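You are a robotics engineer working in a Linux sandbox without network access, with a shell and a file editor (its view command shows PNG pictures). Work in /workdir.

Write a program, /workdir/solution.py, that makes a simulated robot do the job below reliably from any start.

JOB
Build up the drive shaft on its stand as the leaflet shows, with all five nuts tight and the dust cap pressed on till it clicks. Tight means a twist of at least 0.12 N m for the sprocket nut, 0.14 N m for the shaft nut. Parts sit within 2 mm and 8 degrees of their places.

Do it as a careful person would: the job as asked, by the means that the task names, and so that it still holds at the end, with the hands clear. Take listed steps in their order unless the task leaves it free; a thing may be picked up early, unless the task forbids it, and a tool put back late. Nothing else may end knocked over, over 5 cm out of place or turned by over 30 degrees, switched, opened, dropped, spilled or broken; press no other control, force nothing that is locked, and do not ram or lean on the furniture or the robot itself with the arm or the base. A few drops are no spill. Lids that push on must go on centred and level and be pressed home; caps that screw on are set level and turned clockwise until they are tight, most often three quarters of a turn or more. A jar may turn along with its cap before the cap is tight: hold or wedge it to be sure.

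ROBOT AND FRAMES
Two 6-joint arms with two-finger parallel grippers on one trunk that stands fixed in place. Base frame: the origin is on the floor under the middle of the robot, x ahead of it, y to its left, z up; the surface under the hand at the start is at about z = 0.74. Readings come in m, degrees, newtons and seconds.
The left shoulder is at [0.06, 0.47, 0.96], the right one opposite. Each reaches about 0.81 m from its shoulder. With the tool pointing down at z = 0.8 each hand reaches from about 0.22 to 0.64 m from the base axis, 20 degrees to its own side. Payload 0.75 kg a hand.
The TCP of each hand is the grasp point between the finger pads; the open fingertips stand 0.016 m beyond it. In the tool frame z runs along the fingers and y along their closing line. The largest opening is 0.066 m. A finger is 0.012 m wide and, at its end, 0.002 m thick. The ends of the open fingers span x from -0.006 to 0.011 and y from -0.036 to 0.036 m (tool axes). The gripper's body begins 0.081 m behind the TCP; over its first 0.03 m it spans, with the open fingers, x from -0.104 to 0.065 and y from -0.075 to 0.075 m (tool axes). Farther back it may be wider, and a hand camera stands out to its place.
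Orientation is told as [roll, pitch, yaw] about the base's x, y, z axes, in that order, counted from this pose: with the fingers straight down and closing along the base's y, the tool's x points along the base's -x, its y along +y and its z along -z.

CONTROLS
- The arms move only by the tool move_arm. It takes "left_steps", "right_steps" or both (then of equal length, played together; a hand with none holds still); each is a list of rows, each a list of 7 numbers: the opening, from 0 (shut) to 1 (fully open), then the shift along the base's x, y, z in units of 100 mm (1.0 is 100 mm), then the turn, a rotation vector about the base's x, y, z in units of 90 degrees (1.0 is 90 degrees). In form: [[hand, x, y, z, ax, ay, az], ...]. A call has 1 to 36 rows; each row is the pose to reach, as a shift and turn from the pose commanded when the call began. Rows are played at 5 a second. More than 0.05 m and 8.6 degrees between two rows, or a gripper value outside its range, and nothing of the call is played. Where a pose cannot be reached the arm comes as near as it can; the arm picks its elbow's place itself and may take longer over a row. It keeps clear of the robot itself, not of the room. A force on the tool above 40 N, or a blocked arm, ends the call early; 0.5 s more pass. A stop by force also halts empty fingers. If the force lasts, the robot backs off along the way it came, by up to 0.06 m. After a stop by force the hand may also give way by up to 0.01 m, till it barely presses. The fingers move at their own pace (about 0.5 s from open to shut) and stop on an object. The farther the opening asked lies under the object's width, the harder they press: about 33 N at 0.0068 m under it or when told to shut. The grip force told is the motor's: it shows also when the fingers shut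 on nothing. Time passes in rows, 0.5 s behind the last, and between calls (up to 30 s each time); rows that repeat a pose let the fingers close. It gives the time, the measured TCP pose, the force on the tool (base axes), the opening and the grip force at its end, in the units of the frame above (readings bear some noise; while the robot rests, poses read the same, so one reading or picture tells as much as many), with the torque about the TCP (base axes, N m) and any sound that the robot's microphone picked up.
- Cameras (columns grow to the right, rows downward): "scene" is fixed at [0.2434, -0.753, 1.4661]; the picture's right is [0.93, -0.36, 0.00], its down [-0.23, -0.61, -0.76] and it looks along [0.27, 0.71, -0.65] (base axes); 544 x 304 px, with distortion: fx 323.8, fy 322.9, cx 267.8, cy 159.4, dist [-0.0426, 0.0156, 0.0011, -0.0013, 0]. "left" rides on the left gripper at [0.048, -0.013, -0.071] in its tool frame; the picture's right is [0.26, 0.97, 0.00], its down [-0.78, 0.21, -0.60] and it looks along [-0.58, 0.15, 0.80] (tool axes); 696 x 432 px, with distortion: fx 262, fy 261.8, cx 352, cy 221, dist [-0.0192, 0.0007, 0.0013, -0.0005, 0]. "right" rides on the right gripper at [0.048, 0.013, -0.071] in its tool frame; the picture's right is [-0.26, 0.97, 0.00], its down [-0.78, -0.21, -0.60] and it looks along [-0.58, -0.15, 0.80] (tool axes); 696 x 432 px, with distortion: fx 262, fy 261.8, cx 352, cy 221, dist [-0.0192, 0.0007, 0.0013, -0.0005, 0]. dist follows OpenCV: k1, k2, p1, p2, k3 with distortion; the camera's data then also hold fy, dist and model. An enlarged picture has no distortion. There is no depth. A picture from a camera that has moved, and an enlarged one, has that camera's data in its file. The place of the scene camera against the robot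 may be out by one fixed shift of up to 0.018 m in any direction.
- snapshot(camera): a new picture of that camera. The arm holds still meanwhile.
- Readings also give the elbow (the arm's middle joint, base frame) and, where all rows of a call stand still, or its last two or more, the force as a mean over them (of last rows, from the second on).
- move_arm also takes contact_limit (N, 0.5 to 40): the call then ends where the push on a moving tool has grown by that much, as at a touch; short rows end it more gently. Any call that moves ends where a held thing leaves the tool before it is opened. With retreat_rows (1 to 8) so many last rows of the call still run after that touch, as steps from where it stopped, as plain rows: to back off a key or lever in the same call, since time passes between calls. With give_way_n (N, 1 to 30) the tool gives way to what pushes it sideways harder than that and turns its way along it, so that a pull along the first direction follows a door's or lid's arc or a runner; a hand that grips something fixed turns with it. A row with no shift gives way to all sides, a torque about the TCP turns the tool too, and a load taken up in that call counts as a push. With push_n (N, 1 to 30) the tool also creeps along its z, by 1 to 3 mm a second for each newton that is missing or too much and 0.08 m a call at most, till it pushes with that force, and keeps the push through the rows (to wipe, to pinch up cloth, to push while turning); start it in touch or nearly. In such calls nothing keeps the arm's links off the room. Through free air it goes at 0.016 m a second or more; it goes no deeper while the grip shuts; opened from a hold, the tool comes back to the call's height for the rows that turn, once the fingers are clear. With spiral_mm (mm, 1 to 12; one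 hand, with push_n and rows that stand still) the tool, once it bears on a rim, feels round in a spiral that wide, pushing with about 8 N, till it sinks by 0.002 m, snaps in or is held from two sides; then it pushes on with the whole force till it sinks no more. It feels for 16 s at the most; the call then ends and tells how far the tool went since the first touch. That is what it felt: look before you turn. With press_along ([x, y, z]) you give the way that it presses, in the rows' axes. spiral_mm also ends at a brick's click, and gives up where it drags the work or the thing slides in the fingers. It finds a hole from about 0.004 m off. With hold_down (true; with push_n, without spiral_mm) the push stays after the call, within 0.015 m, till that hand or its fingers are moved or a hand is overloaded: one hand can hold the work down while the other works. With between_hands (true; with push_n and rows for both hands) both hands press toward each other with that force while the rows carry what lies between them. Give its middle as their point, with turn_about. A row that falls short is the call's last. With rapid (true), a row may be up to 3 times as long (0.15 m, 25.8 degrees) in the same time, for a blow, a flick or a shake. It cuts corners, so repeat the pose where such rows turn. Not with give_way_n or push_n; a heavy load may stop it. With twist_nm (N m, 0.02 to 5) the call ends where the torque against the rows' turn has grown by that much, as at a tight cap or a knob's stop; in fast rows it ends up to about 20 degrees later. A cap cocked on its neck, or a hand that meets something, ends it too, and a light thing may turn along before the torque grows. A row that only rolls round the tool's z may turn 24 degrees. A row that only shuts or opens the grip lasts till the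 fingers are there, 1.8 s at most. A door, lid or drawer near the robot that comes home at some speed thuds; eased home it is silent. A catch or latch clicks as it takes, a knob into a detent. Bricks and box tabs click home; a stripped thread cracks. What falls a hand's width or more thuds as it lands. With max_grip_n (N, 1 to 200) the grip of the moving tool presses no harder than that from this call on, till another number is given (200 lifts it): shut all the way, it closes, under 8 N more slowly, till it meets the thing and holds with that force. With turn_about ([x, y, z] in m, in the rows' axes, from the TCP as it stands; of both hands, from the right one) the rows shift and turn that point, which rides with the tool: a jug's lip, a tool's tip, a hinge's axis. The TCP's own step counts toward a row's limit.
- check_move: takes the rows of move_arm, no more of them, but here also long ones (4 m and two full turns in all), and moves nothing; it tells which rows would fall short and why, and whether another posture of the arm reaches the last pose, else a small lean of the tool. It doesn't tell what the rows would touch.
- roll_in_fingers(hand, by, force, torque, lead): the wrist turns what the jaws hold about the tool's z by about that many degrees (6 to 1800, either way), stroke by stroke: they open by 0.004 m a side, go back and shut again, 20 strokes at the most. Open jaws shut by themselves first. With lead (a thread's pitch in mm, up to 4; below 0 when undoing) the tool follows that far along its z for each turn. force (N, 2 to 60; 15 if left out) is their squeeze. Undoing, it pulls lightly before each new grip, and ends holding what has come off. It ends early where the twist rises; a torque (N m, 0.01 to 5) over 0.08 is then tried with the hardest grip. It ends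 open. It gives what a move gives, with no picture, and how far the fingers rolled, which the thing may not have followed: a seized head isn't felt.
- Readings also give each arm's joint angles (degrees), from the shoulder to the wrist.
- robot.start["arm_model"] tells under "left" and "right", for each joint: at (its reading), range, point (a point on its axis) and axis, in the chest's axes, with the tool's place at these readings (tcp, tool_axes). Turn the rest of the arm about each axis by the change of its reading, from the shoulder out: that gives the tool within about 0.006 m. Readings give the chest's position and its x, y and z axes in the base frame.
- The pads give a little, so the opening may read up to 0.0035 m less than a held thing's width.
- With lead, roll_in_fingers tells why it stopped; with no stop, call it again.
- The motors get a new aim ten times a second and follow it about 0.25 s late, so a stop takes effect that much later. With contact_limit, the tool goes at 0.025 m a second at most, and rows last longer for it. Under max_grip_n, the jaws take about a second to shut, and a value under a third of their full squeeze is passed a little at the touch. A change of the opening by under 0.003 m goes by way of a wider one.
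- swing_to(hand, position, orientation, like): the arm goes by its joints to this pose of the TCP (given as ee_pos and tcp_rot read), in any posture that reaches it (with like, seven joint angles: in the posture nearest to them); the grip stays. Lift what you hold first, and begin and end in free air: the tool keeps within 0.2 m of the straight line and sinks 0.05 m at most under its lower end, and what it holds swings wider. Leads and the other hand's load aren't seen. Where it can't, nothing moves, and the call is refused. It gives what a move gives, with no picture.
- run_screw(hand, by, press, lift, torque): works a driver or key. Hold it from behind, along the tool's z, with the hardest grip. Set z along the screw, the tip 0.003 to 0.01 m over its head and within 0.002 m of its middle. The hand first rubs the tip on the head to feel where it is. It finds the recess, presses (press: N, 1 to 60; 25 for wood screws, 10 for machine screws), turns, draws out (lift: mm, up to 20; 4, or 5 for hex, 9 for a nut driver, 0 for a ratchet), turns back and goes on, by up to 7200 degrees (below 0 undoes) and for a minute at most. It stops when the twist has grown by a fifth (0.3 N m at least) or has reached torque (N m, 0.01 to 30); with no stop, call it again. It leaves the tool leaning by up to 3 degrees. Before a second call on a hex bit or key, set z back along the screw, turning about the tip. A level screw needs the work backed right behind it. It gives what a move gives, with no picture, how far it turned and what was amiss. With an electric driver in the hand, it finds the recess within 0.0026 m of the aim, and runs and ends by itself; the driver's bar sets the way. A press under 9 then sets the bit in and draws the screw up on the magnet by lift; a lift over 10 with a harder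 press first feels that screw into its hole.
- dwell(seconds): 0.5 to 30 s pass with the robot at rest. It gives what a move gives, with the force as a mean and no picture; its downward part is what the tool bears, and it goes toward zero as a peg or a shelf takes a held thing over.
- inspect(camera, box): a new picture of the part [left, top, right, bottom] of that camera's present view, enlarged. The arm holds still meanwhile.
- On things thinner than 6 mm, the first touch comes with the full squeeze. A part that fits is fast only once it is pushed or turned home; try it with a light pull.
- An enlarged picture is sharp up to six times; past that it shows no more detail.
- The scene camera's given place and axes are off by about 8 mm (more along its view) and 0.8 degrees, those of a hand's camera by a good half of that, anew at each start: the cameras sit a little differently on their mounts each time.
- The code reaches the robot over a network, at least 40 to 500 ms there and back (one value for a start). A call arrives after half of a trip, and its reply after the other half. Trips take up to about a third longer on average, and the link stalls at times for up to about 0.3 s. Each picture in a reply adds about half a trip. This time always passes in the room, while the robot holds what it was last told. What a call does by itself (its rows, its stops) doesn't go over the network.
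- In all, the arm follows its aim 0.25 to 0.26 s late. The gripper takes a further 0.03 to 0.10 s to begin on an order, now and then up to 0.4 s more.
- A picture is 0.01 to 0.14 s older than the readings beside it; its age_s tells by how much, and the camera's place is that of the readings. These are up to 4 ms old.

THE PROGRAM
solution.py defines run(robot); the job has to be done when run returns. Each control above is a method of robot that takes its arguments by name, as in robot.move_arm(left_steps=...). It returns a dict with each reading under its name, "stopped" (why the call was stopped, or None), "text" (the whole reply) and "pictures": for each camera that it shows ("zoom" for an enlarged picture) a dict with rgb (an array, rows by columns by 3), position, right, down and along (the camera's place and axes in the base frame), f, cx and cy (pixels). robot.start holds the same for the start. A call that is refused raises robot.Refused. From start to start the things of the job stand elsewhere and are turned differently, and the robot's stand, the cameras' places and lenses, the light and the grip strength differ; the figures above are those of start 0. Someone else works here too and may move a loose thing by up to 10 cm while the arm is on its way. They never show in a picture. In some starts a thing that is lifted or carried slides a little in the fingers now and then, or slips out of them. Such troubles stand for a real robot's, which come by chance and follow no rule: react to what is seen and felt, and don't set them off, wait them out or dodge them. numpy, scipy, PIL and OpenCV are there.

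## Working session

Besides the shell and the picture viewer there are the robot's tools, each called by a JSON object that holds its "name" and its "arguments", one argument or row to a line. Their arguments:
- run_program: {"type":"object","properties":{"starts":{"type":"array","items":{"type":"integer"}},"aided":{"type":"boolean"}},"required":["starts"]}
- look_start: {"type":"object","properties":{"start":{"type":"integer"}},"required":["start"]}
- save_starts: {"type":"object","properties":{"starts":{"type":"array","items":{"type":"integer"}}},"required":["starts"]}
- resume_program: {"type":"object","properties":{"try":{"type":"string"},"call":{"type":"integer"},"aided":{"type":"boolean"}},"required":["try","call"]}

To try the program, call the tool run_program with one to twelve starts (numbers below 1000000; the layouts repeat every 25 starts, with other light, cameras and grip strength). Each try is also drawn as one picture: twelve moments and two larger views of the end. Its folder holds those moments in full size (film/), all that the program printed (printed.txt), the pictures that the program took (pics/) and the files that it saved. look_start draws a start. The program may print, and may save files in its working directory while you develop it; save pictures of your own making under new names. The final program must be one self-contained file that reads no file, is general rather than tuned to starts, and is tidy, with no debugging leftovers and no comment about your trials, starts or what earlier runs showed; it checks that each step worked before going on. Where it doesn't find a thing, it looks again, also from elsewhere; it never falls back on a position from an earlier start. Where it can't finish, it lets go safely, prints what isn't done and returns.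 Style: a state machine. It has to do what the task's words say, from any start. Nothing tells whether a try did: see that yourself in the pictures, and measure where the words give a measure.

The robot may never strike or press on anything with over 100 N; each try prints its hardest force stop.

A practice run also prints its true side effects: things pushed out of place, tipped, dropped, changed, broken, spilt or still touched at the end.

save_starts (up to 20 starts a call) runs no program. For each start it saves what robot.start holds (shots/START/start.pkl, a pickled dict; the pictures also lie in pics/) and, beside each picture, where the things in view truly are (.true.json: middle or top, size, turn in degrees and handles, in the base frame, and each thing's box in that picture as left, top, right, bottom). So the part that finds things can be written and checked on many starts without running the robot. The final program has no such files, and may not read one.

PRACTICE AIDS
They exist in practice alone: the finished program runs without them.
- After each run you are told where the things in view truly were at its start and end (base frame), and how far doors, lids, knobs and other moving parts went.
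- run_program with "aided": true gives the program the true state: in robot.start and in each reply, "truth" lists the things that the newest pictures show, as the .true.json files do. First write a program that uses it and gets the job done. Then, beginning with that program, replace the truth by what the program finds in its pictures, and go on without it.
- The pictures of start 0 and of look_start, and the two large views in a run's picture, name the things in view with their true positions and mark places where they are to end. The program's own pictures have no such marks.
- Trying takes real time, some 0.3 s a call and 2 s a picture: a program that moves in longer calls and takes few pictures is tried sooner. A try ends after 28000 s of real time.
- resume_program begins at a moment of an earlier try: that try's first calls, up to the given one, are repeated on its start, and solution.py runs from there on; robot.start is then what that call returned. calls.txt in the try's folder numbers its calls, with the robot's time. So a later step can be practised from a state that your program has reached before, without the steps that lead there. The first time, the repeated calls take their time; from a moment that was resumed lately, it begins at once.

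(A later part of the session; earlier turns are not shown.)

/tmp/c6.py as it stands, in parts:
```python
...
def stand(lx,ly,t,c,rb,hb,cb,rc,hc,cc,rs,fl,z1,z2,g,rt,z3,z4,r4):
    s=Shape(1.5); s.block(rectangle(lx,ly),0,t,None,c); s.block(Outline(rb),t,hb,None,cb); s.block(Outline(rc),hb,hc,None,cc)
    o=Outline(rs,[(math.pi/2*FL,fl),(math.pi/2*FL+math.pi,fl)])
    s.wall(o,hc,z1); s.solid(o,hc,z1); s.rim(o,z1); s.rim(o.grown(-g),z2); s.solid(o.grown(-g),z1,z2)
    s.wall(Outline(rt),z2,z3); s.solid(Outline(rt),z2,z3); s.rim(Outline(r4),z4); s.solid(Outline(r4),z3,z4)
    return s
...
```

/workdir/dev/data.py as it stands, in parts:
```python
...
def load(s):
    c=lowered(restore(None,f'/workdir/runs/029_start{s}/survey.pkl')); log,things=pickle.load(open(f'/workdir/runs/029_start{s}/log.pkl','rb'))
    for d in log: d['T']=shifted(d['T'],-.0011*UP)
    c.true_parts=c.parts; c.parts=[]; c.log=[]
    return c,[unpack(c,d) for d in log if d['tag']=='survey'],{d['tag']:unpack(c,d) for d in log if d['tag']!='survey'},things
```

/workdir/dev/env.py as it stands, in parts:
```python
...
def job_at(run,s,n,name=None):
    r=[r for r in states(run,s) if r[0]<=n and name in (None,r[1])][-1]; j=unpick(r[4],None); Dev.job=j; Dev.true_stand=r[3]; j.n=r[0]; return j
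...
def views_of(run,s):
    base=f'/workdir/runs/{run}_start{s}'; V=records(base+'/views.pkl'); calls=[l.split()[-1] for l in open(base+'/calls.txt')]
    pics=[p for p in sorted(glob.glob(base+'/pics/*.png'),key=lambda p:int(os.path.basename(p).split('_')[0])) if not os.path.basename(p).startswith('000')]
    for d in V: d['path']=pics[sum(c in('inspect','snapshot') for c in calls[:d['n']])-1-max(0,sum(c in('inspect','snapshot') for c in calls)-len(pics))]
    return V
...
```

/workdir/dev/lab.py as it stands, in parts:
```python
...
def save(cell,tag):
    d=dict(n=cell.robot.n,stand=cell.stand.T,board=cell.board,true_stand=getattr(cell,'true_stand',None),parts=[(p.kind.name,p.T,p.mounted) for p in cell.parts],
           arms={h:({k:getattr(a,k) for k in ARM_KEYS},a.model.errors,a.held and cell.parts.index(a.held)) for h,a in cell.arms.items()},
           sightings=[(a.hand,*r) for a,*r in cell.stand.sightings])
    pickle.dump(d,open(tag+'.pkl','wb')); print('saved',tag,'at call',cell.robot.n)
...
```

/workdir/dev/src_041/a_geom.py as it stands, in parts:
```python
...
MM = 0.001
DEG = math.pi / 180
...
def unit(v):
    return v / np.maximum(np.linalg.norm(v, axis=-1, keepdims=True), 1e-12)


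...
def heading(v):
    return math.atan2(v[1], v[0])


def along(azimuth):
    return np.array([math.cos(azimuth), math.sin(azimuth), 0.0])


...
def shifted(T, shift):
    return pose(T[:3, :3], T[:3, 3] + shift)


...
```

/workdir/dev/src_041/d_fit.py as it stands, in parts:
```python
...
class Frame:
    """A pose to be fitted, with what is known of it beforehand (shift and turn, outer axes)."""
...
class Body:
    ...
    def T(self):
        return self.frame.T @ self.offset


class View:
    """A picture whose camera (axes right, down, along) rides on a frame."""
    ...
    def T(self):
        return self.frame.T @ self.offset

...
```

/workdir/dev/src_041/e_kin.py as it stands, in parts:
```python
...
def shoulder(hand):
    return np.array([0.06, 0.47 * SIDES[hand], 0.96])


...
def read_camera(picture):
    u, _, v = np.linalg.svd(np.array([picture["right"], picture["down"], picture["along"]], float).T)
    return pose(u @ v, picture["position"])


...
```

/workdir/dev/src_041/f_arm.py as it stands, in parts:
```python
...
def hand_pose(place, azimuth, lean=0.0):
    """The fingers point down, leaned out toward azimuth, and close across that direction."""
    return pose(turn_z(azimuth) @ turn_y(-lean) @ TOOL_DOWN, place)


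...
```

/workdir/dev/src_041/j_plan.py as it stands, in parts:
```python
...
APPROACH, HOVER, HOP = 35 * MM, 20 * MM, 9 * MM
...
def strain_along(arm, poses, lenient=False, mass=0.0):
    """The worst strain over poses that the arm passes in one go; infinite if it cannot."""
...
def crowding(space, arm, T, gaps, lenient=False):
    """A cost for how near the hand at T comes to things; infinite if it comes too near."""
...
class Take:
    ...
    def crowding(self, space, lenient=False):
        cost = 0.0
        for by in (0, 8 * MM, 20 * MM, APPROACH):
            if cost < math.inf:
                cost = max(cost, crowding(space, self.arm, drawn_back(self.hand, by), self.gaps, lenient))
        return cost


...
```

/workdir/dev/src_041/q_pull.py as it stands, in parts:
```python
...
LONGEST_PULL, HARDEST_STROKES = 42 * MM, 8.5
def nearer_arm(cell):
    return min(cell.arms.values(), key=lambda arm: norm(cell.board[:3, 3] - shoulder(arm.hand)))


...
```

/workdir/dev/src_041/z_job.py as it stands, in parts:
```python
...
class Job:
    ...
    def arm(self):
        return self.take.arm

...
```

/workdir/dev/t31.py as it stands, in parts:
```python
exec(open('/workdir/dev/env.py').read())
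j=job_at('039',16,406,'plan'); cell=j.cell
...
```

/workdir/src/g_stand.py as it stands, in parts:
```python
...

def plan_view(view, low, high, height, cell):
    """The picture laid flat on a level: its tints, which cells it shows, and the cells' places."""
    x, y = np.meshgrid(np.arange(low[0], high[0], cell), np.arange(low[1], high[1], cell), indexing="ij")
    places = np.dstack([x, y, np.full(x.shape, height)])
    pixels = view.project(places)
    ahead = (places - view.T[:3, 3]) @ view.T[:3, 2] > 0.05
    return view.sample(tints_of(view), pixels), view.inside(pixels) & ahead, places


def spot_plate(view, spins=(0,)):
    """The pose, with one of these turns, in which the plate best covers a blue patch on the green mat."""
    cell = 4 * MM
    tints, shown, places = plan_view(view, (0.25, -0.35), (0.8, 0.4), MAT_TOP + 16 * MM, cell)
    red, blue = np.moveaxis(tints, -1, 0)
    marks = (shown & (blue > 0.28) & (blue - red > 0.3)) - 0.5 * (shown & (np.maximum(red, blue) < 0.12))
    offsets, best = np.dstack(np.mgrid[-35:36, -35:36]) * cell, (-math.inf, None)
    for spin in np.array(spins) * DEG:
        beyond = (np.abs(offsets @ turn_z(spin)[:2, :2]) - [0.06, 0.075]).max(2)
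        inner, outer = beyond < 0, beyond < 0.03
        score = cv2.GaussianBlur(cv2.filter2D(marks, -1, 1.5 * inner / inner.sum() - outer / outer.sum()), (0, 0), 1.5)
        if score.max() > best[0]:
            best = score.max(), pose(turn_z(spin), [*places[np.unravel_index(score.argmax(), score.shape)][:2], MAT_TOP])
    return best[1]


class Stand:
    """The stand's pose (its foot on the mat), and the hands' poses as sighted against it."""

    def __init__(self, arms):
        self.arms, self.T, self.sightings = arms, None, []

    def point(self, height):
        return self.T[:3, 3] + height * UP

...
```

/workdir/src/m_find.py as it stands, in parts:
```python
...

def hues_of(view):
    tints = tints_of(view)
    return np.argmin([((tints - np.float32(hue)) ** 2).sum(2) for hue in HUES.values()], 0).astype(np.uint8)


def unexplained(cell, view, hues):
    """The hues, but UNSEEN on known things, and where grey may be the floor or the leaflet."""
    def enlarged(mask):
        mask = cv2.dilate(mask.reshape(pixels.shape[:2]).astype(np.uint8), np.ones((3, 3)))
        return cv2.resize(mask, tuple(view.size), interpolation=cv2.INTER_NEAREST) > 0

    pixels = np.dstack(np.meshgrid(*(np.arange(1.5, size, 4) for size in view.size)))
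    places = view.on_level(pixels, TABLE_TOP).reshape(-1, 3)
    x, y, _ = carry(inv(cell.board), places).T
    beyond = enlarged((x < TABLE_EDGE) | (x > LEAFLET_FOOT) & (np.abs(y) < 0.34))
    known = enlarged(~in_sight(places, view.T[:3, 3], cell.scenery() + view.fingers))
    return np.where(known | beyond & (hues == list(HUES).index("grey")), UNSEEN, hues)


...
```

```bash
cd /workdir; cat > dev/t30.py <<'EOF'
exec(open('/workdir/dev/env.py').read())
import multiprocessing as mp
cv2.setNumThreads(1)
old={}; old.update(globals()); s=open('/workdir/dev/src_041/g_stand.py').read(); exec(s[s.index('def plan_view'):s.index('class Stand')],old)
s=open('/workdir/dev/src_041/m_find.py').read(); exec(s[s.index('def hues_of'):s.index('def unexplained')],old)
def pic_at(base,n):
    calls=[l.split()[-1] for l in open(base+'/calls.txt')]
    pics=[p for p in sorted(glob.glob(base+'/pics/*.png'),key=lambda p:int(os.path.basename(p).split('_')[0])) if not os.path.basename(p).startswith('000')]
    p=pics[sum(c in('inspect','snapshot') for c in calls[:n])-1]; d=json.load(open(p[:-4]+'.json')); d['rgb']=np.array(Image.open(p).convert('RGB')); return d
def one(base):
    calls=[l.split()[-1] for l in open(base+'/calls.txt')]; out=base[-12:]
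    for n in [k+1 for k,c in enumerate(calls) if c=='snapshot'][:(3 if '135' in base else 2)]:
        pic=pic_at(base,n); v=View(pic,Frame(read_camera(pic)),np.eye(4))
        a,b=old['spot_plate'](v)[:2,3]*1e3,spot_plate(v)[:2,3]*1e3
        out+=' | %d %s %s %.3f'%(n,a.round(),(b-a).round(),(old['hues_of'](v)!=hues_of(v)).mean())
    return out
with mp.Pool(4) as p: print('\n'.join(p.map(one,sorted(glob.glob('/workdir/runs/041_start*/')+glob.glob('/workdir/runs/039_start*/')+glob.glob('/workdir/runs/033_start*/')))))
EOF
sed -i "s/out=base\[-12:\]/out=base[-13:]/" dev/t30.py; OMP_NUM_THREADS=1 timeout 100 python3 dev/t30.py; nproc
```

```text
/033_start75/ | 10 [482.  22.] [0. 4.] 0.000 | 23 [482.   2.] [0. 0.] 0.000
/033_start76/ | 10 [514. 102.] [0. 0.] 0.000 | 23 [530.  66.] [0. 0.] 0.000
/033_start77/ | 10 [502.  18.] [0. 0.] 0.000 | 23 [486.   6.] [0. 0.] 0.000
/033_start78/ | 10 [494. -54.] [-4.  0.] 0.000 | 23 [490. -26.] [-4.  0.] 0.000
/033_start79/ | 10 [462. -54.] [-4.  0.] 0.000 | 23 [514. -22.] [0. 0.] 0.000
/033_start80/ | 10 [494.   6.] [ 0. -4.] 0.000 | 23 [510.   6.] [ 4. -4.] 0.000
/033_start81/ | 10 [458.  26.] [0. 0.] 0.000 | 23 [506.  34.] [0. 4.] 0.000
/033_start82/ | 10 [566.  58.] [0. 0.] 0.000 | 23 [526.  74.] [0. 0.] 0.000
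/033_start83/ | 10 [542. 126.] [0. 0.] 0.000 | 23 [534. 122.] [0. 0.] 0.000
/033_start84/ | 10 [490.  10.] [0. 0.] 0.000 | 23 [486.   2.] [0. 0.] 0.000
/033_start85/ | 10 [478.  22.] [0. 0.] 0.000 | 23 [502.   6.] [0. 0.] 0.000
/033_start86/ | 10 [506.  10.] [0. 0.] 0.000 | 23 [486. -22.] [0. 4.] 0.000
/039_start12/ | 10 [522.  78.] [0. 0.] 0.000 | 23 [582.  78.] [-4.  0.] 0.000
/039_start13/ | 10 [478. -18.] [0. 0.] 0.000 | 23 [498.  10.] [-4.  0.] 0.000
/039_start14/ | 10 [518.  -6.] [0. 0.] 0.000 | 23 [502. -10.] [0. 0.] 0.000
/039_start15/ | 10 [510. -38.] [0. 0.] 0.000 | 23 [494. -34.] [0. 0.] 0.000
/039_start16/ | 10 [594.  26.] [0. 0.] 0.000 | 23 [574.  30.] [0. 0.] 0.000
/039_start17/ | 10 [498. 106.] [0. 0.] 0.000 | 23 [498. 114.] [ 0. -4.] 0.000
/039_start18/ | 10 [510.   2.] [0. 0.] 0.000 | 23 [498.  10.] [-4.  4.] 0.000
/039_start19/ | 10 [498. 130.] [0. 0.] 0.000 | 23 [498.  82.] [0. 4.] 0.000
/039_start20/ | 10 [474.  10.] [0. 0.] 0.000 | 23 [478.   2.] [0. 0.] 0.000
/039_start21/ | 10 [494.  -6.] [0. 0.] 0.000 | 23 [526. -54.] [0. 0.] 0.000
/039_start22/ | 10 [522. -26.] [0. 0.] 0.000 | 23 [550. -34.] [0. 0.] 0.000
/039_start23/ | 10 [470.  98.] [-4.  0.] 0.000 | 23 [502. 102.] [0. 0.] 0.000
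041_start125/ | 10 [486.  22.] [0. 0.] 0.000 | 23 [474.  -2.] [0. 0.] 0.000
041_start127/ | 10 [502.  22.] [ 0. -4.] 0.000 | 23 [490.  10.] [0. 0.] 0.000
041_start130/ | 10 [490.   2.] [0. 0.] 0.000 | 23 [510.   6.] [0. 0.] 0.000
041_start132/ | 10 [574.  62.] [-4.  0.] 0.000 | 23 [534.  70.] [0. 0.] 0.000
041_start133/ | 10 [554. 134.] [0. 0.] 0.000 | 23 [534. 126.] [0. 0.] 0.000
041_start135/ | 10 [ 322. -350.] [164. 376.] 0.571 | 12 [ 322. -350.] [164. 376.] 0.601 | 14 [ 322. -350.] [160. 376.] 0.567
/041_start24/ | 10 [506.   2.] [0. 0.] 0.000 | 23 [494.   6.] [0. 0.] 0.000
/041_start37/ | 10 [530.  74.] [0. 0.] 0.000 | 23 [578.  70.] [0. 0.] 0.000
/041_start39/ | 10 [510. -14.] [0. 0.] 0.000 | 23 [498.  -6.] [0. 0.] 0.000
/041_start41/ | 10 [590.  18.] [0. 0.] 0.000 | 23 [570.  34.] [4. 0.] 0.000
/041_start47/ | 10 [534. -46.] [0. 0.] 0.000 | 23 [542. -30.] [0. 0.] 0.000
/041_start48/ | 10 [470. 102.] [0. 0.] 0.000 | 23 [498. 102.] [ 0. -4.] 0.000
2
```

View /tmp/f41.png

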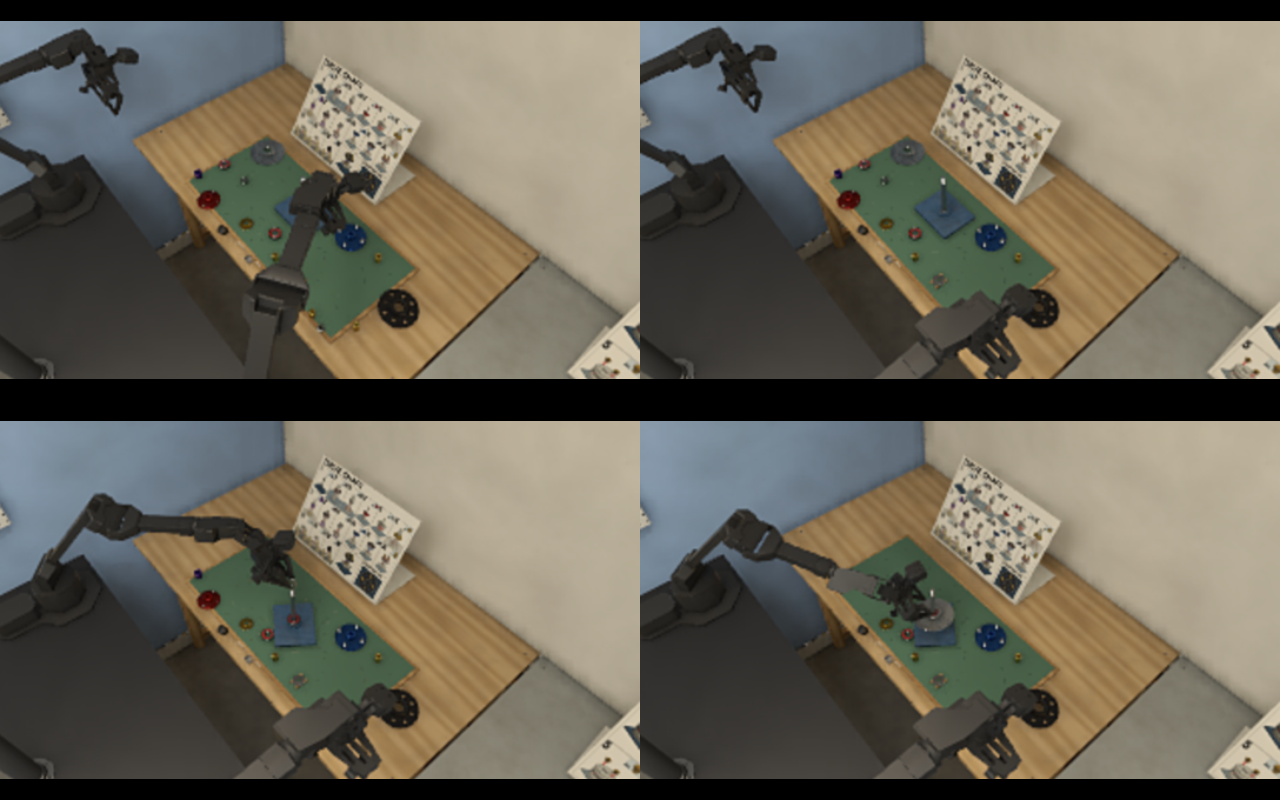

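```bash
cd /workdir; grep -n "def shaft_shape" -A14 src/*.py; ls -d runs/040*; grep -h "shaft \|pull \|stand again" runs/040_start16/log.txt | head -20; sed -n 55,72p src/z_job.py; grep -n "def set_gap" -A16 src/*.py; grep -n "def hand_pose" -A8 src/*.py; cat runs/041_start41/pics/000_scene.true.json 2>/dev/null | head -c 600; ls runs/041_start41 runs/041_start41/pics | head -20
```

```text
src/c_parts.py:103:def shaft_shape():
src/c_parts.py-104-    shape, bar, thread = Shape(1.5), two_flats(16.7, 13.7), Outline(5.2)
src/c_parts.py-105-    shape.wall(bar, 28, 124)
src/c_parts.py-106-    shape.wall(bar, 124, 151.4)
src/c_parts.py-107-    shape.solid(bar, 26.7, 151.7)
src/c_parts.py-108-    shape.rim(bar, 151.7)
src/c_parts.py-109-    shape.rim(bar.grown(-1.7), 154)
src/c_parts.py-110-    shape.solid(bar.grown(-1.7), 151.7, 154)
src/c_parts.py-111-    shape.wall(thread, 155, 174.4)
src/c_parts.py-112-    shape.solid(thread, 154, 175.1)
src/c_parts.py-113-    shape.rim(Outline(4.7), 175.1)
src/c_parts.py-114-    return shape
src/c_parts.py-115-
src/c_parts.py-116-
src/c_parts.py-117-def stick_shape():
runs/040_start16
63 121s found shaft washer 0.56 [441.3 -160.9 760.5] 0.00
63 121s found shaft nut 0.59 [396.4 -306.0 755.8] 0.00
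67 150s shaft 6.43 0.09 45.00 16.50 [1.3 -0.8 -0.8 -0.1 -0.1 -0.5] [-4.1 3.3 2.5]
68 153s pull 33.60 [-20.0 21.2 0.3 -0.7 -1.0 -0.1] [20.6 -17.5 -6.4] [0.1 0.0 -0.1] 16.40
69 155s pull 44.03 [-28.0 26.9 0.6 -0.6 -1.1 -0.5] [20.2 -17.2 -6.7] [0.1 -0.1 -0.1] 16.40
70 156s pull 46.62 [-30.3 28.3 0.7 -0.6 -1.1 -0.5] [20.9 -16.5 -6.8] [-0.0 -0.1 -0.0] 16.40
75 163s stand again 0.48 [2.4 -1.8 -0.0] 3.79
        self.searches, self.surveys = self.searches + 1, self.surveys + 1
        spots = table_spots(cell, self.searches > 1 or near is not None, near)
        find_parts(cell, survey(cell, spots, self.surveys - 1 if self.searches > 1 else 0), spots, self.fallen or self.searches > 2)
        return self.plan

    def position(self):
        """Draws the stand a little nearer if a sprocket nut would else be out of reach."""
        self.pulls += 1
        if self.setbacks:
            find_stand_again(self.cell, nearer_arm(self.cell))
        if not nuts_within_reach(self.cell):
            draw_stand_nearer(self.cell, nearer_arm(self.cell))
        self.pulls = self.TRIES
        return self.plan

    def plan(self):
        """Chooses the next part to take, and how."""
        cell, self.take = self.cell, None
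src/f_arm.py:220:    def set_gap(self, gap):
src/f_arm.py-221-        self.opening = np.clip(gap / FULL_OPENING, 0, 1)
src/f_arm.py-222-        self.send([self.aim] * 2)
src/f_arm.py-223-
src/f_arm.py-224-    def correct(self, seeming):
src/f_arm.py-225-        """Shifts the arm's model so that what seemed this far out of its place is in it."""
src/f_arm.py-226-        self.model = ArmModel(self.hand, self.model.errors - np.r_[np.zeros(6), seeming, np.zeros(9)])
src/f_arm.py-227-
src/f_arm.py-228-    def fingers(self, frame, matched=False, gap=None):
src/f_arm.py-229-        return [Body(shape, frame, pose(None, [0, side * (gap or self.gap) / 2, 0]), matched,
src/f_arm.py-230-                     -0.2 * MM if matched else 0.5 * MM) for side, shape in FINGERS.items()]
src/f_arm.py-231-
src/f_arm.py-232-    def window(self, T, centre, radius):
src/f_arm.py-233-        """The camera's view with the hand at T, and the box in it that holds this sphere."""
src/f_arm.py-234-        wide = View(self.first_picture, Frame(T), self.mount)
src/f_arm.py-235-        middle = wide.project(centre)
src/f_arm.py-236-        oblique = 1 + 0.6 * norm((middle - wide.centre) / wide.f) ** 2
src/f_arm.py:282:def hand_pose(place, azimuth, lean=0.0):
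src/f_arm.py-283-    """The fingers point down, leaned out toward azimuth, and close across that direction."""
src/f_arm.py-284-    return pose(turn_z(azimuth) @ turn_y(-lean) @ TOOL_DOWN, place)
src/f_arm.py-285-
src/f_arm.py-286-
src/f_arm.py-287-def viewing_pose(arm, target, azimuth, dip, distance, roll=0.0, raised=0.0):
src/f_arm.py-288-    """A pose of the hand whose camera sees target from this direction, raised above the picture's middle."""
src/f_arm.py-289-    R = hand_pose(target, azimuth, 55 * DEG - dip + raised)[:3, :3] @ turn_z(roll)
src/f_arm.py-290-    eye = target - distance * (along(azimuth) * math.cos(dip) - UP * math.sin(dip))
runs/041_start41:
calls.txt
film
film.png
pics
printed.txt
solution.py

runs/041_start41/pics:
000_left.json
000_left.png
000_right.json
000_right.png
000_scene.json
000_scene.png
003_zoom.json
003_zoom.png
008_zoom.json
008_zoom.png
012_left.json
```

```bash
cd /workdir; cat src/z_job.py | sed -n 72,200p; cat runs/041_start39/printed.txt; grep -n "doubted" src/*.py
```

```text
        cell, self.take = self.cell, None
        if self.done == len(LEAFLET):
            return self.finish
        self.seat, missing = Seat(cell, *LEAFLET[self.done]), cell.missing()
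        at_hand = any(part.kind is self.seat.kind and not part.mounted for part in cell.parts)
        if missing and self.searches < (3 if at_hand else self.SEARCHES):
            return self.search
        if not at_hand or self.stagings > self.STAGINGS:
            self.trouble = Trouble(f"the {self.seat.kind.name} {'cannot be brought to its seat' if at_hand else 'is not found'}")
            return self.finish
        if self.pulls < self.TRIES:
            return self.position
        cost, self.take, *poses = plan_step(cell, self.seat)
        if self.take is None:
            part = next(part for part in cell.parts if part.kind is self.seat.kind and not part.mounted)
            raise Lost(part, False) if self.setbacks % 2 == 0 else Trouble(f"no arm gets at the {part.kind.name}")
        self.staging, self.tries, self.checks = poses if poses[0] is not None else None, 0, 0
        note("plan", self.part.kind.name, cost, self.arm.hand, self.take.lean / DEG, self.part.centre * 1e3, self.staging and self.staging[1][:3, 3] * 1e3)  # dev
        in_doubt = self.part.kind.wide or self.setbacks >= self.TRIES
        return self.preview if in_doubt and not self.staging and self.previewer is not self.arm else self.approach

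    def preview(self):
        """Looks at the seat while the hand is empty and hides nothing."""
        cell, arm, grip = self.cell, self.arm, self.take.grip
        self.previewer = arm
        if self.setbacks >= self.TRIES:
            find_stand_again(cell, arm)
        seat = Seat(cell, *LEAFLET[self.done])
        cell.travel(arm, withdrawn(shifted(seat.best(arm, grip)[1] @ grip, seat.mouth * UP)), FULL_OPENING)
        sight_seat(cell, arm, seat, self.part)
        return self.approach

    def approach(self):
        """Goes over the part and makes sure that it lies as planned for."""
        self.looks += 1
        if confirm_take(self.cell, self.take):
            return self.pick
        if self.looks > 4:
            raise Trouble(f"the {self.part.kind.name} looks different each time")
        return self.plan

    def pick(self):
        self.looks = 0
        take_up(self.cell, self.take)
        return self.stage if self.staging else self.carry

    def stage(self):
        """Puts the part down on the mat, to be taken anew."""
        poses, self.staging, self.previewer, self.stagings = self.staging, None, None, self.stagings + 1
        put_down(self.cell, self.arm, self.seat, poses)
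        return self.plan

    def carry(self):
        """Brings the part over its seat."""
        self.seat, self.tries = Seat(self.cell, *LEAFLET[self.done], lenient=True), self.tries + 1
        cost, self.target, _ = self.seat.best(self.arm, inv(self.arm.hold))
        note("carry", cost)  # dev
        if cost == math.inf or self.part.kind is not self.seat.kind or self.tries > self.TRIES:
            return self.stage
        self.cell.travel(self.arm, shifted(self.target @ inv(self.arm.hold), (self.seat.rise + HOVER) * UP))
        return self.align

    def align(self):
        """Looks at the part and its seat once more, and takes the part down as far as it has room."""
        cell, arm, part = self.cell, self.arm, self.part
        if not measure_hold(cell, arm):
            raise Trouble(f"the {part.kind.name} is not seen in the fingers")
        if not part.kind.wide and not sight_seat(cell, arm, self.seat, part) and part.kind is SPROCKET_NUT:
            raise Trouble("the sprocket is not seen in its place")
        self.seat = Seat(cell, *LEAFLET[self.done], lenient=True)
        self.target = pose(self.target[:3, :3], self.seat.T[:3, 3])
        if self.seat.judge(arm, self.target @ inv(arm.hold))[0] == math.inf:
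            raise Trouble(f"the {part.kind.name} has shifted in the fingers")
        bring_over(arm, self.seat, self.target)
        return self.mount

    def mount(self):
        """Slides the part onto its seat, starts its thread or presses it home, and lets go."""
        arm, part, seat = self.arm, self.part, self.seat
        arm.sounds.clear()
        goal = lower(arm, seat, self.target, seat.judge(arm, self.target @ inv(arm.hold))[1])
        part.T = self.released = pose((goal @ arm.hold)[:3, :3], seat.T[:3, 3])
        if part.kind in THREADS:
            start_thread(arm, seat, goal)
        elif part.kind is CAP:
            press_cap(arm, goal)
        part.mounted = True
        let_go(arm, part.kind)
        return self.check

    def check(self):
        """Looks whether the part sits on its seat; if it is not seen at once, from farther off and where it was let go."""
        cell, arm, part = self.cell, self.arm, self.part
        self.checks += 1
        if self.checks > 4:
            raise Lost(part, True)
        if self.checks > 2:
            find_stand_again(cell, arm)
            self.seat = Seat(cell, *LEAFLET[self.done], lenient=True)
        if self.checks > 1 or cell.parked(arm):
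            part.T = pose(part.T[:3, :3], [*self.seat.T[:2, 3], (self.seat.T if self.checks == 3 else self.released)[2, 3]])
            place = pose(self.target[:3, :3], part.T[:3, 3])
            cell.travel(arm, withdrawn(place @ inv(arm.hold), APPROACH + 8 * MM * self.checks))
        heights = np.arange(self.seat.final, self.seat.T[2, 3] + min(self.seat.rise + 2 * MM, 21 * MM), 3.4 * MM)
        measure_mounted(cell, arm, part, (heights - part.T[2, 3]) / MM, (4 if part.kind.wide and self.checks > 1 else 1) * MM)
        self.checks, self.released = 0, part.T
        high = part.T[2, 3] - self.seat.T[2, 3]
        if high > (2.5 if part.kind in THREADS else 1.9) * MM or part.kind is CAP and not clicked(arm):
            return self.set_back(Trouble(f"the {part.kind.name} does not reach its seat"), self.regrip)
        return self.screw if part.kind in THREADS else self.advance

    def regrip(self):
        """Takes hold again of a part that has not reached its seat."""
        arm, part = self.arm, self.part
        place = pose(self.target[:3, :3], part.T[:3, 3])
        hand = place @ self.take.grip
        self.cell.travel(arm, withdrawn(hand), part.kind.width + 9 * MM)
        close_on(arm, part, hand, inv(unspun(place, part.T) if self.seat.keyed else place) @ hand)
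        self.tries = 0
        return self.mount

    def screw(self):
        try:
            screw_down(self.cell, self.part, self.seat.final)
        finally:
            self.released = self.part.T
        return self.advance

    def advance(self):
Step 1: the ball bearing is in its place.
Step 2: the short spacer is in its place.
Step 3: the red disc hub is in its place.
Step 4: the brake disc is in its place.
Step 5: the clamp plate is in its place.
Step 6: the long spacer is in its place.
Step 7: the ball bearing is in its place.
Step 8: the fingers have missed the short spacer.
Step 8: the short spacer is not where it was.
Stopped, as the short spacer is not found. Not done: short spacer, blue sprocket hub, chain sprocket, sprocket nut, sprocket nut, sprocket nut, sprocket nut, shaft washer, shaft nut, dust cap.
src/i_cell.py:79:        self.board, self.parts, self.doubted = None, [], []
src/m_find.py:200:                doubts = [other for other in cell.doubted if other.kind is kind and norm(other.centre - part.centre) < 6 * MM]
src/z_job.py:224:            cell.doubted.append(trouble.part)
```

```bash
cd /workdir; python3 -c "
from PIL import Image
import glob
fs=sorted(glob.glob('runs/041_start41/film/*.png'))[2:]
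o=Image.new('RGB',(5*300,2*300))
for i,f in enumerate(fs): o.paste(Image.open(f).crop((245,165,345,265)).resize((300,300),Image.BICUBIC),((i%5)*300,(i//5)*300))
o.save('/tmp/f41.png')"; grep -n "def two_flats" -A5 src/*.py; cat runs/041_start41/printed.txt | tail -12
cat > /tmp/t31.py <<'EOF'
exec(open('/workdir/dev/env.py').read())
j=job_at('040',16,64); cell=j.cell; arm=nearer_arm(cell); print(arm.hand,cell.stand.T[:3,3],heading(cell.stand.T[:,0])/DEG)
inward, space, wide = unit((shoulder(arm.hand) - cell.board[:3, 3]) * [1, 1, 0]), cell.space(), 36 * MM
pull = (cell.board[:3, 3] + LONGEST_PULL * inward - cell.stand.point(0)) * [1, 1, 0]
for az in (heading(-inward),heading(cell.stand.T[:,0]),heading(cell.stand.T[:,0])-62*DEG,heading(cell.stand.T[:,0])-90*DEG):
  options=[]; back=-along(az)
  for height, lean in itertools.product(np.arange(40, 91, 10) * MM, np.arange(45, 71, 5) * DEG):
        hand = hand_pose(cell.stand.point(height) - 5 * MM * back, az, lean)
        way = [hand, shifted(hand, pull + APPROACH * back)]
        options.append((round(height / (20 * MM) + strain_along(arm, way) + crowding(space, arm, hand, (wide, 22 * MM)),2), round(height*1e3),round(lean/DEG)))
  print(az/DEG,sorted(options)[:4])
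EOF
OMP_NUM_THREADS=1 python3 /tmp/t31.py
```

```text
src/b_model.py:78:def two_flats(diameter, across_flats):
src/b_model.py-79-    return Outline(diameter / 2, [(0, across_flats / 2), (math.pi, across_flats / 2)])
src/b_model.py-80-
src/b_model.py-81-
src/b_model.py-82-def rectangle(x, y):
src/b_model.py-83-    return Outline(flats=[(k * math.pi / 2, (x, y)[k % 2] / 2) for k in range(4)])
Step 8: the short spacer is in its place.
Step 9: the blue sprocket hub is in its place.
Step 10: the chain sprocket is in its place.
Step 11: the sprocket nut is tight.
Step 12: the sprocket nut is tight.
Step 13: the sprocket nut is tight.
Step 14: the sprocket nut is tight.
Step 15: the shaft washer is in its place.
Step 16: the right arm was stopped: stopped in row 3 (right hand): the held thing left the tool; the commanded pose is now the measured one.
Step 16: the shaft nut is tight.
Step 17: the dust cap is in its place.
The drive shaft is built up, its five nuts are tight and the dust cap has clicked home.
left [0.6 0.  0.8] -0.24059059054410487
-40.468777530253746 [(np.float64(6.43), 90, 45), (np.float64(inf), 40, 45), (np.float64(inf), 40, 50), (np.float64(inf), 40, 55)]
-0.24059059054410487 [(np.float64(5.11), 70, 65), (np.float64(5.19), 80, 65), (np.float64(5.31), 70, 60), (np.float64(5.34), 80, 70)]
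-62.240590590544095 [(np.float64(2.78), 40, 45), (np.float64(2.93), 40, 50), (np.float64(2.98), 40, 55), (np.float64(2.98), 50, 45)]
-90.2405905905441 [(np.float64(inf), 40, 45), (np.float64(inf), 40, 50), (np.float64(inf), 40, 55), (np.float64(inf), 40, 60)]
```

View /tmp/f41.png

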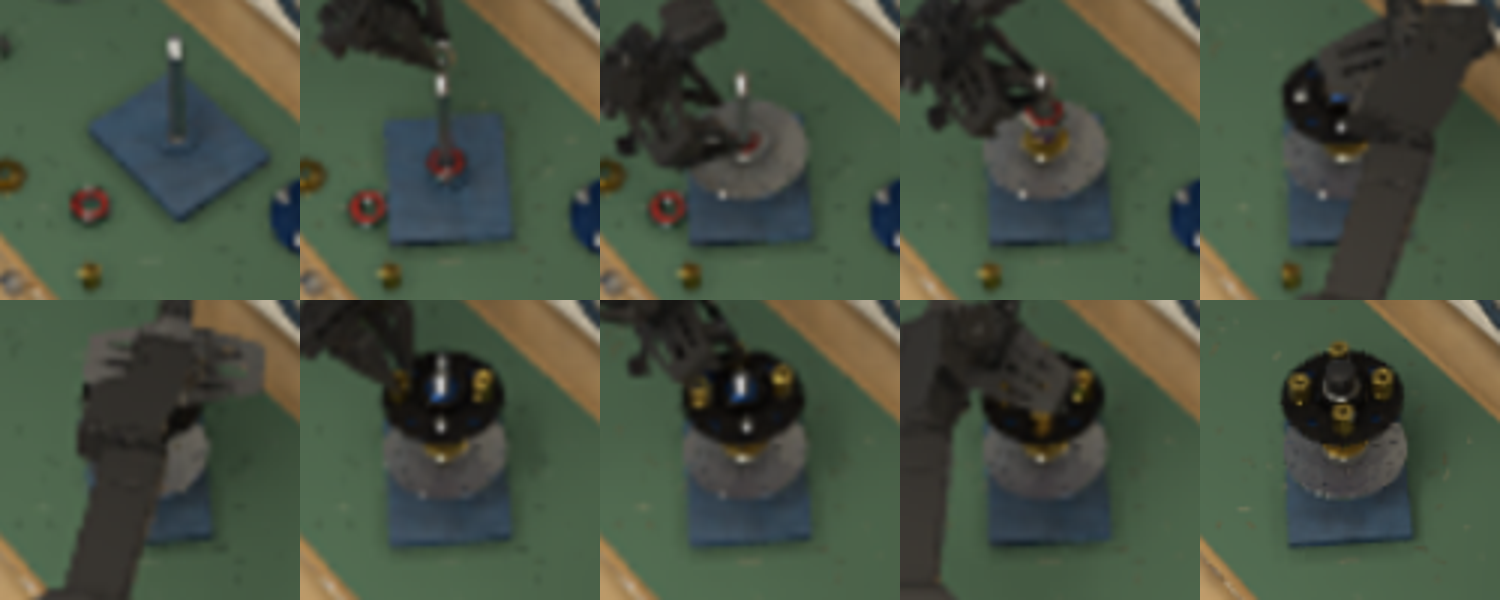

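```bash
cd /workdir; sed -n 150,235p src/m_find.py; sed -n 205,240p src/z_job.py; cat runs/039_start14/printed.txt | grep -n "Step" | head -30; grep -h "short spacer" runs/039_start14/log.txt | head -20
```

```text
        share = in_sight(points, view.T[:3, 3], scenery + view.fingers).sum() / len(kind.skin[::3])
        return share ** 2 * view.scale_at(T[:3, 3]) * (share > 0.5)

    chosen = []
    for mark, k in sorted(((shown(view), k) for k, view in enumerate(views)), reverse=True)[:3]:
        if mark > 0:
            chosen.append(copy.copy(views[k]))
            chosen[-1].frame = Frame(views[k].frame.T, 1.2 * MM, 0.02 * DEG)
    return chosen


def levelled(cell, kind, T):
    """A pose that is nearly flat on the mat or the table, made quite so; any other, kept above the table."""
    x, y, _ = carry(inv(cell.board), (T @ kind.middle)[:3, 3])
    for rest in resting_poses(kind, x, y, False)[:1]:
        if rest[2, 2] == 1 and angle_between(T[:3, 2], UP) < 4 * DEG and abs((cell.board @ rest - T)[2, 3]) < 4 * MM:
            return pose(turn_z(heading(T[:, 0])), (cell.board @ rest)[:3, 3])
    level = MAT_TOP if board_edge(x, y)[0] < -kind.radius else TABLE_TOP
    return shifted(T, max(0.0, level - carry(T, kind.shape.points)[:, 2].min()) * UP)


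def best_fit(kind, starts, more, view, hiding, *leeway):
    """The best fit to one view from any of the starts, or from more of them if those leave doubt."""
    best = starts[0], 0.0
    for k, T in enumerate(starts + more):
        if k < len(starts) or best[1] < WELL_SEEN:
            best = max(best, fit_shape(kind, T, [view], hiding, *leeway), key=lambda found: found[1])
    return best


def refit(cell, part, view):
    """Fits a loose part to a close view of it; returns its pose and how well the view bears it out."""
    kind, flat = part.kind, part.T[2, 2] > 0.9999
    starts = [part.T] + [turned_over(kind, part.T)] * (part.lying and not kind.reversible)
    more = [shifted(part.T, 3 * MM * along(a * DEG)) for a in (0, 120, 240)]
    T, score = best_fit(kind, starts, more, view, cell.scenery(without=part),
                        2.5 * MM, (1.5 if flat else 4) * DEG, (1.2 if flat else 2) * MM, not part.lying)
    return levelled(cell, kind, T), score


def recognise(cell, views, hues, spots, kinds, fallen, earlier):
    """Adds to the cell's parts the best of its own and the earlier finds, one for each of the kinds; returns theirs."""
    maps, scenery = [unexplained(cell, *each) for each in zip(views, hues)], cell.scenery()
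    found, added = list(earlier), []
    for kind in dict.fromkeys(kinds):
        for T in likely_poses(cell, kind, kinds.count(kind) + 2, views, maps, spots, fallen):
            seen = best_views(kind, T, views, scenery)
            if seen:
                T, score = fit_shape(kind, T, seen, scenery, 2 * MM + kind.radius / 15, 5 * DEG, 1.5 * MM, abs(T[2, 2]) > 0.4)
                part = Part(kind, levelled(cell, kind, T))
                doubts = [other for other in cell.doubted if other.kind is kind and norm(other.centre - part.centre) < 6 * MM]
                part.score, part.shunned = score - 0.06 * len(doubts), [hand for other in doubts for hand in other.shunned]
                found += [part] * bool(part.score > (SEEN if fallen else RECOGNISED))
    for part in sorted(found, key=lambda part: -part.score):
        if added.count(part.kind) < kinds.count(part.kind) and not any(part.overlaps(other) for other in cell.parts):
            cell.parts.append(part)
            added.append(part.kind)
            note("found", part.kind.name, part.score, part.centre * 1e3, math.acos(part.T[2, 2]) / DEG)  # dev
    return added


def find_parts(cell, views, spots, fallen):
    """Searches the views for the parts whose places are not known for sure, large ones first."""
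    hues, unsure = [hues_of(view) for view in views], [part for part in cell.parts if part.score < SURE]
    cell.parts = [part for part in cell.parts if part not in unsure]
    for least, most in ((30 * MM, 1.0), (18 * MM, 30 * MM), (0.0, 18 * MM)):
        while True:
            kinds = [kind for kind in cell.missing() if least < kind.radius <= most]
            if not kinds or not recognise(cell, views, hues, spots, kinds, fallen, unsure):
                break
            hub.T = hub.T @ pose(turn_z(wrap(heading(part.T[:, 0]) - heading(hub.T[:, 0]), part.kind.period)))
        print(f"Step {self.done + 1}: the {part.kind.name} is {'tight' if part.kind in THREADS else 'in its place'}.")
        self.done, self.setbacks, self.stagings, self.fallen, self.previewer = self.done + 1, 0, 0, False, None
        self.searches = min(self.searches, 2)
        return self.plan

    def recover(self):
        """Gets the hands free after a trouble, and chooses where to go on."""
        cell, trouble = self.cell, self.trouble
        if self.ungauged:
            return self.calibrate
        if self.take and not self.part.mounted and not self.arm.held:
            self.part.shunned.append(self.take.hand)
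        for arm in cell.arms.values():
            if arm.held and not grips(arm, arm.held.kind):
                arm.held.T = arm.T @ arm.hold
                trouble, arm.held = Lost(arm.held, True), None
        if isinstance(trouble, Lost) and trouble.part in cell.parts:
            cell.parts.remove(trouble.part)
            cell.doubted.append(trouble.part)
            self.last_seen, self.fallen, self.searches, self.take = trouble.part.centre, trouble.fallen, 0, None
        for arm in cell.arms.values():
            held = arm.held
            get_clear(cell, arm)
            if held and held.mounted:
                self.released = held.T
        if self.take and self.arm.held:
            return self.carry
        return self.check if self.take and self.part.mounted else self.plan

    def finish(self):
        """Leaves nothing in the hands, draws both arms back and says what is left undone."""
        cell = self.cell
        for arm in sorted(cell.arms.values(), key=lambda arm: arm.held is None) if cell.board is not None else ():
            for attempt in range(4):
                try:
63 99s found short spacer 0.57 [283.0 -119.5 752.7] 44.09
90 159s found short spacer 0.44 [492.4 442.2 748.7] 13.84
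233 361s plan short spacer 0.76 right 45.00 [283.0 -119.5 752.7] None
```

```bash
cd /workdir; cat > /tmp/t31.py <<'EOF'
exec(open('/workdir/dev/env.py').read())
j=job_at('040',16,64); cell=j.cell; space, wide = cell.space(), 36 * MM
for arm in cell.arms.values():
 inward = unit((shoulder(arm.hand) - cell.board[:3, 3]) * [1, 1, 0])
 pull = (cell.board[:3, 3] + LONGEST_PULL * inward - cell.stand.point(0)) * [1, 1, 0]
 for az in np.array([-50,-45,-40,-30,-20,-10,0,10,20,30,40,45,50])*DEG:
  options=[]; back=-along(az); t=time.time()
  for height, lean in itertools.product(np.arange(40, 71, 10) * MM, np.arange(35, 81, 5) * DEG):
        hand = hand_pose(cell.stand.point(height) - 5 * MM * back, az, lean)
        way = [hand, shifted(hand, pull + APPROACH * back)]
        s,c=strain_along(arm, way),crowding(space, arm, hand, (wide, 22 * MM))
        options.append((float(round(height / (20 * MM) + s + c,2)), round(height*1e3),round(lean/DEG),float(round(s,1)),float(round(c,1))))
  print(arm.hand,round(az/DEG),sorted(options)[:3],'%.1f'%(time.time()-t))
EOF
OMP_NUM_THREADS=1 python3 /tmp/t31.py; grep -n "def crowding" -A12 src/*.py;  grep -n "def strain_along" -A12 src/*.py
```

```text
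left -50 [(3.48, 40, 40, 1.0, 0.4), (3.63, 50, 40, 0.9, 0.2), (4.0, 60, 40, 0.8, 0.2)] 0.1
left -45 [(3.79, 40, 40, 1.3, 0.4), (3.91, 50, 40, 1.2, 0.2), (4.25, 60, 40, 1.0, 0.2)] 0.1
left -40 [(3.9, 40, 40, 1.4, 0.4), (4.0, 50, 40, 1.3, 0.2), (4.33, 60, 40, 1.1, 0.2)] 0.0
left -30 [(3.39, 40, 40, 0.9, 0.4), (3.54, 50, 40, 0.8, 0.2), (3.92, 60, 40, 0.7, 0.2)] 0.1
left -20 [(2.88, 40, 45, 0.6, 0.3), (3.06, 40, 50, 0.9, 0.1), (3.07, 50, 45, 0.5, 0.0)] 0.1
left -10 [(2.45, 40, 55, 0.5, 0.0), (2.84, 40, 60, 0.6, 0.2), (2.85, 50, 55, 0.4, 0.0)] 0.1
left 0 [(5.23, 70, 65, 1.7, 0.0), (5.43, 70, 60, 1.9, 0.0), (5.48, 70, 70, 2.0, 0.0)] 0.0
left 10 [(inf, 40, 35, inf, inf), (inf, 40, 40, inf, inf), (inf, 40, 45, inf, inf)] 0.0
left 20 [(inf, 40, 35, inf, inf), (inf, 40, 40, inf, inf), (inf, 40, 45, inf, inf)] 0.0
left 30 [(inf, 40, 35, inf, inf), (inf, 40, 40, inf, inf), (inf, 40, 45, inf, inf)] 0.0
left 40 [(inf, 40, 35, inf, inf), (inf, 40, 40, inf, inf), (inf, 40, 45, inf, inf)] 0.0
left 45 [(inf, 40, 35, inf, inf), (inf, 40, 40, inf, inf), (inf, 40, 45, inf, inf)] 0.0
left 50 [(inf, 40, 35, inf, inf), (inf, 40, 40, inf, inf), (inf, 40, 45, inf, inf)] 0.0
right -50 [(inf, 40, 35, inf, inf), (inf, 40, 40, inf, inf), (inf, 40, 45, inf, inf)] 0.0
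right -45 [(inf, 40, 35, inf, inf), (inf, 40, 40, inf, inf), (inf, 40, 45, inf, inf)] 0.0
right -40 [(inf, 40, 35, inf, inf), (inf, 40, 40, inf, inf), (inf, 40, 45, inf, inf)] 0.0
right -30 [(inf, 40, 35, inf, inf), (inf, 40, 40, inf, inf), (inf, 40, 45, inf, inf)] 0.0
right -20 [(inf, 40, 35, inf, inf), (inf, 40, 40, inf, inf), (inf, 40, 45, inf, inf)] 0.0
right -10 [(inf, 40, 35, inf, inf), (inf, 40, 40, inf, inf), (inf, 40, 45, inf, inf)] 0.0
right 0 [(inf, 40, 35, inf, inf), (inf, 40, 40, inf, inf), (inf, 40, 45, inf, inf)] 0.0
right 10 [(3.56, 50, 60, 1.1, 0.0), (3.69, 60, 65, 0.7, 0.0), (3.72, 60, 60, 0.7, 0.0)] 0.0
right 20 [(2.96, 40, 50, 0.8, 0.1), (2.98, 40, 55, 1.0, 0.0), (3.27, 50, 50, 0.8, 0.0)] 0.1
right 30 [(4.08, 40, 45, 1.8, 0.3), (4.19, 50, 45, 1.7, 0.0), (4.55, 60, 45, 1.5, 0.0)] 0.1
right 40 [(4.24, 40, 40, 1.8, 0.4), (4.28, 50, 40, 1.6, 0.2), (4.64, 60, 40, 1.4, 0.2)] 0.1
right 45 [(4.3, 40, 40, 1.9, 0.4), (4.33, 50, 40, 1.6, 0.2), (4.68, 60, 40, 1.5, 0.2)] 0.1
right 50 [(4.66, 50, 40, 1.9, 0.2), (4.68, 40, 40, 2.2, 0.4), (4.97, 60, 40, 1.7, 0.2)] 0.1
src/j_plan.py:63:def crowding(space, arm, T, gaps, lenient=False):
src/j_plan.py-64-    """A cost for how near the hand at T comes to things; infinite if it comes too near."""
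src/j_plan.py-65-    slack = 1.5 * MM * lenient
src/j_plan.py-66-    tips = space.clearance(carry(T, np.vstack([fingers_skin(gap) for gap in gaps])), 4 * MM)
src/j_plan.py-67-    q = arm.model.joints_for(T) if tips > 0.7 * MM - slack else None
src/j_plan.py-68-    rest = 0 if q is None else space.room(arm, q, gaps[0], enough=20 * MM)[1]
src/j_plan.py-69-    if rest < 4 * MM - slack:
src/j_plan.py-70-        return math.inf
src/j_plan.py-71-    return 0.6 * (1 - rest / (20 * MM)) + 1.5 * max(0, 1 - rest / (9 * MM)) + 2 * max(0, 1 - tips / (1.25 * MM))
src/j_plan.py-72-
src/j_plan.py-73-
src/j_plan.py-74-def cheapest(options, cost_of, patience):
src/j_plan.py-75-    """The best of the options (bound, item), whose true cost is bound + cost_of(item), as (cost, item)."""
--
src/j_plan.py:99:    def crowding(self, space, lenient=False):
src/j_plan.py-100-        cost = 0.0
src/j_plan.py-101-        for by in (0, 8 * MM, 20 * MM, APPROACH):
src/j_plan.py-102-            if cost < math.inf:
src/j_plan.py-103-                cost = max(cost, crowding(space, self.arm, drawn_back(self.hand, by), self.gaps, lenient))
src/j_plan.py-104-        return cost
src/j_plan.py-105-
src/j_plan.py-106-
src/j_plan.py-107-def takes(cell, part, leans, skews=(0,), lenient=False):
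src/j_plan.py-108-    """The ways to take a part that the arms can reach, with these leans against its axis: (cost, take).
src/j_plan.py-109-
src/j_plan.py-110-    With a skew the fingers meet the part askew by that angle, and swing it round as they close.
src/j_plan.py-111-    """
src/j_plan.py:53:def strain_along(arm, poses, lenient=False, mass=0.0):
src/j_plan.py-54-    """The worst strain over poses that the arm passes in one go; infinite if it cannot."""
src/j_plan.py-55-    joints = []
src/j_plan.py-56-    for T in poses:
src/j_plan.py-57-        joints.append(arm.model.easy_joints(T, lenient))
src/j_plan.py-58-        if joints[-1] is None or np.abs(joints[-1] - joints[max(len(joints) - 2, 0)]).max() > 50 * DEG:
src/j_plan.py-59-            return math.inf
src/j_plan.py-60-    return max(strain(q) + burden(q, mass) for q in joints)
src/j_plan.py-61-
src/j_plan.py-62-
src/j_plan.py-63-def crowding(space, arm, T, gaps, lenient=False):
src/j_plan.py-64-    """A cost for how near the hand at T comes to things; infinite if it comes too near."""
src/j_plan.py-65-    slack = 1.5 * MM * lenient
```

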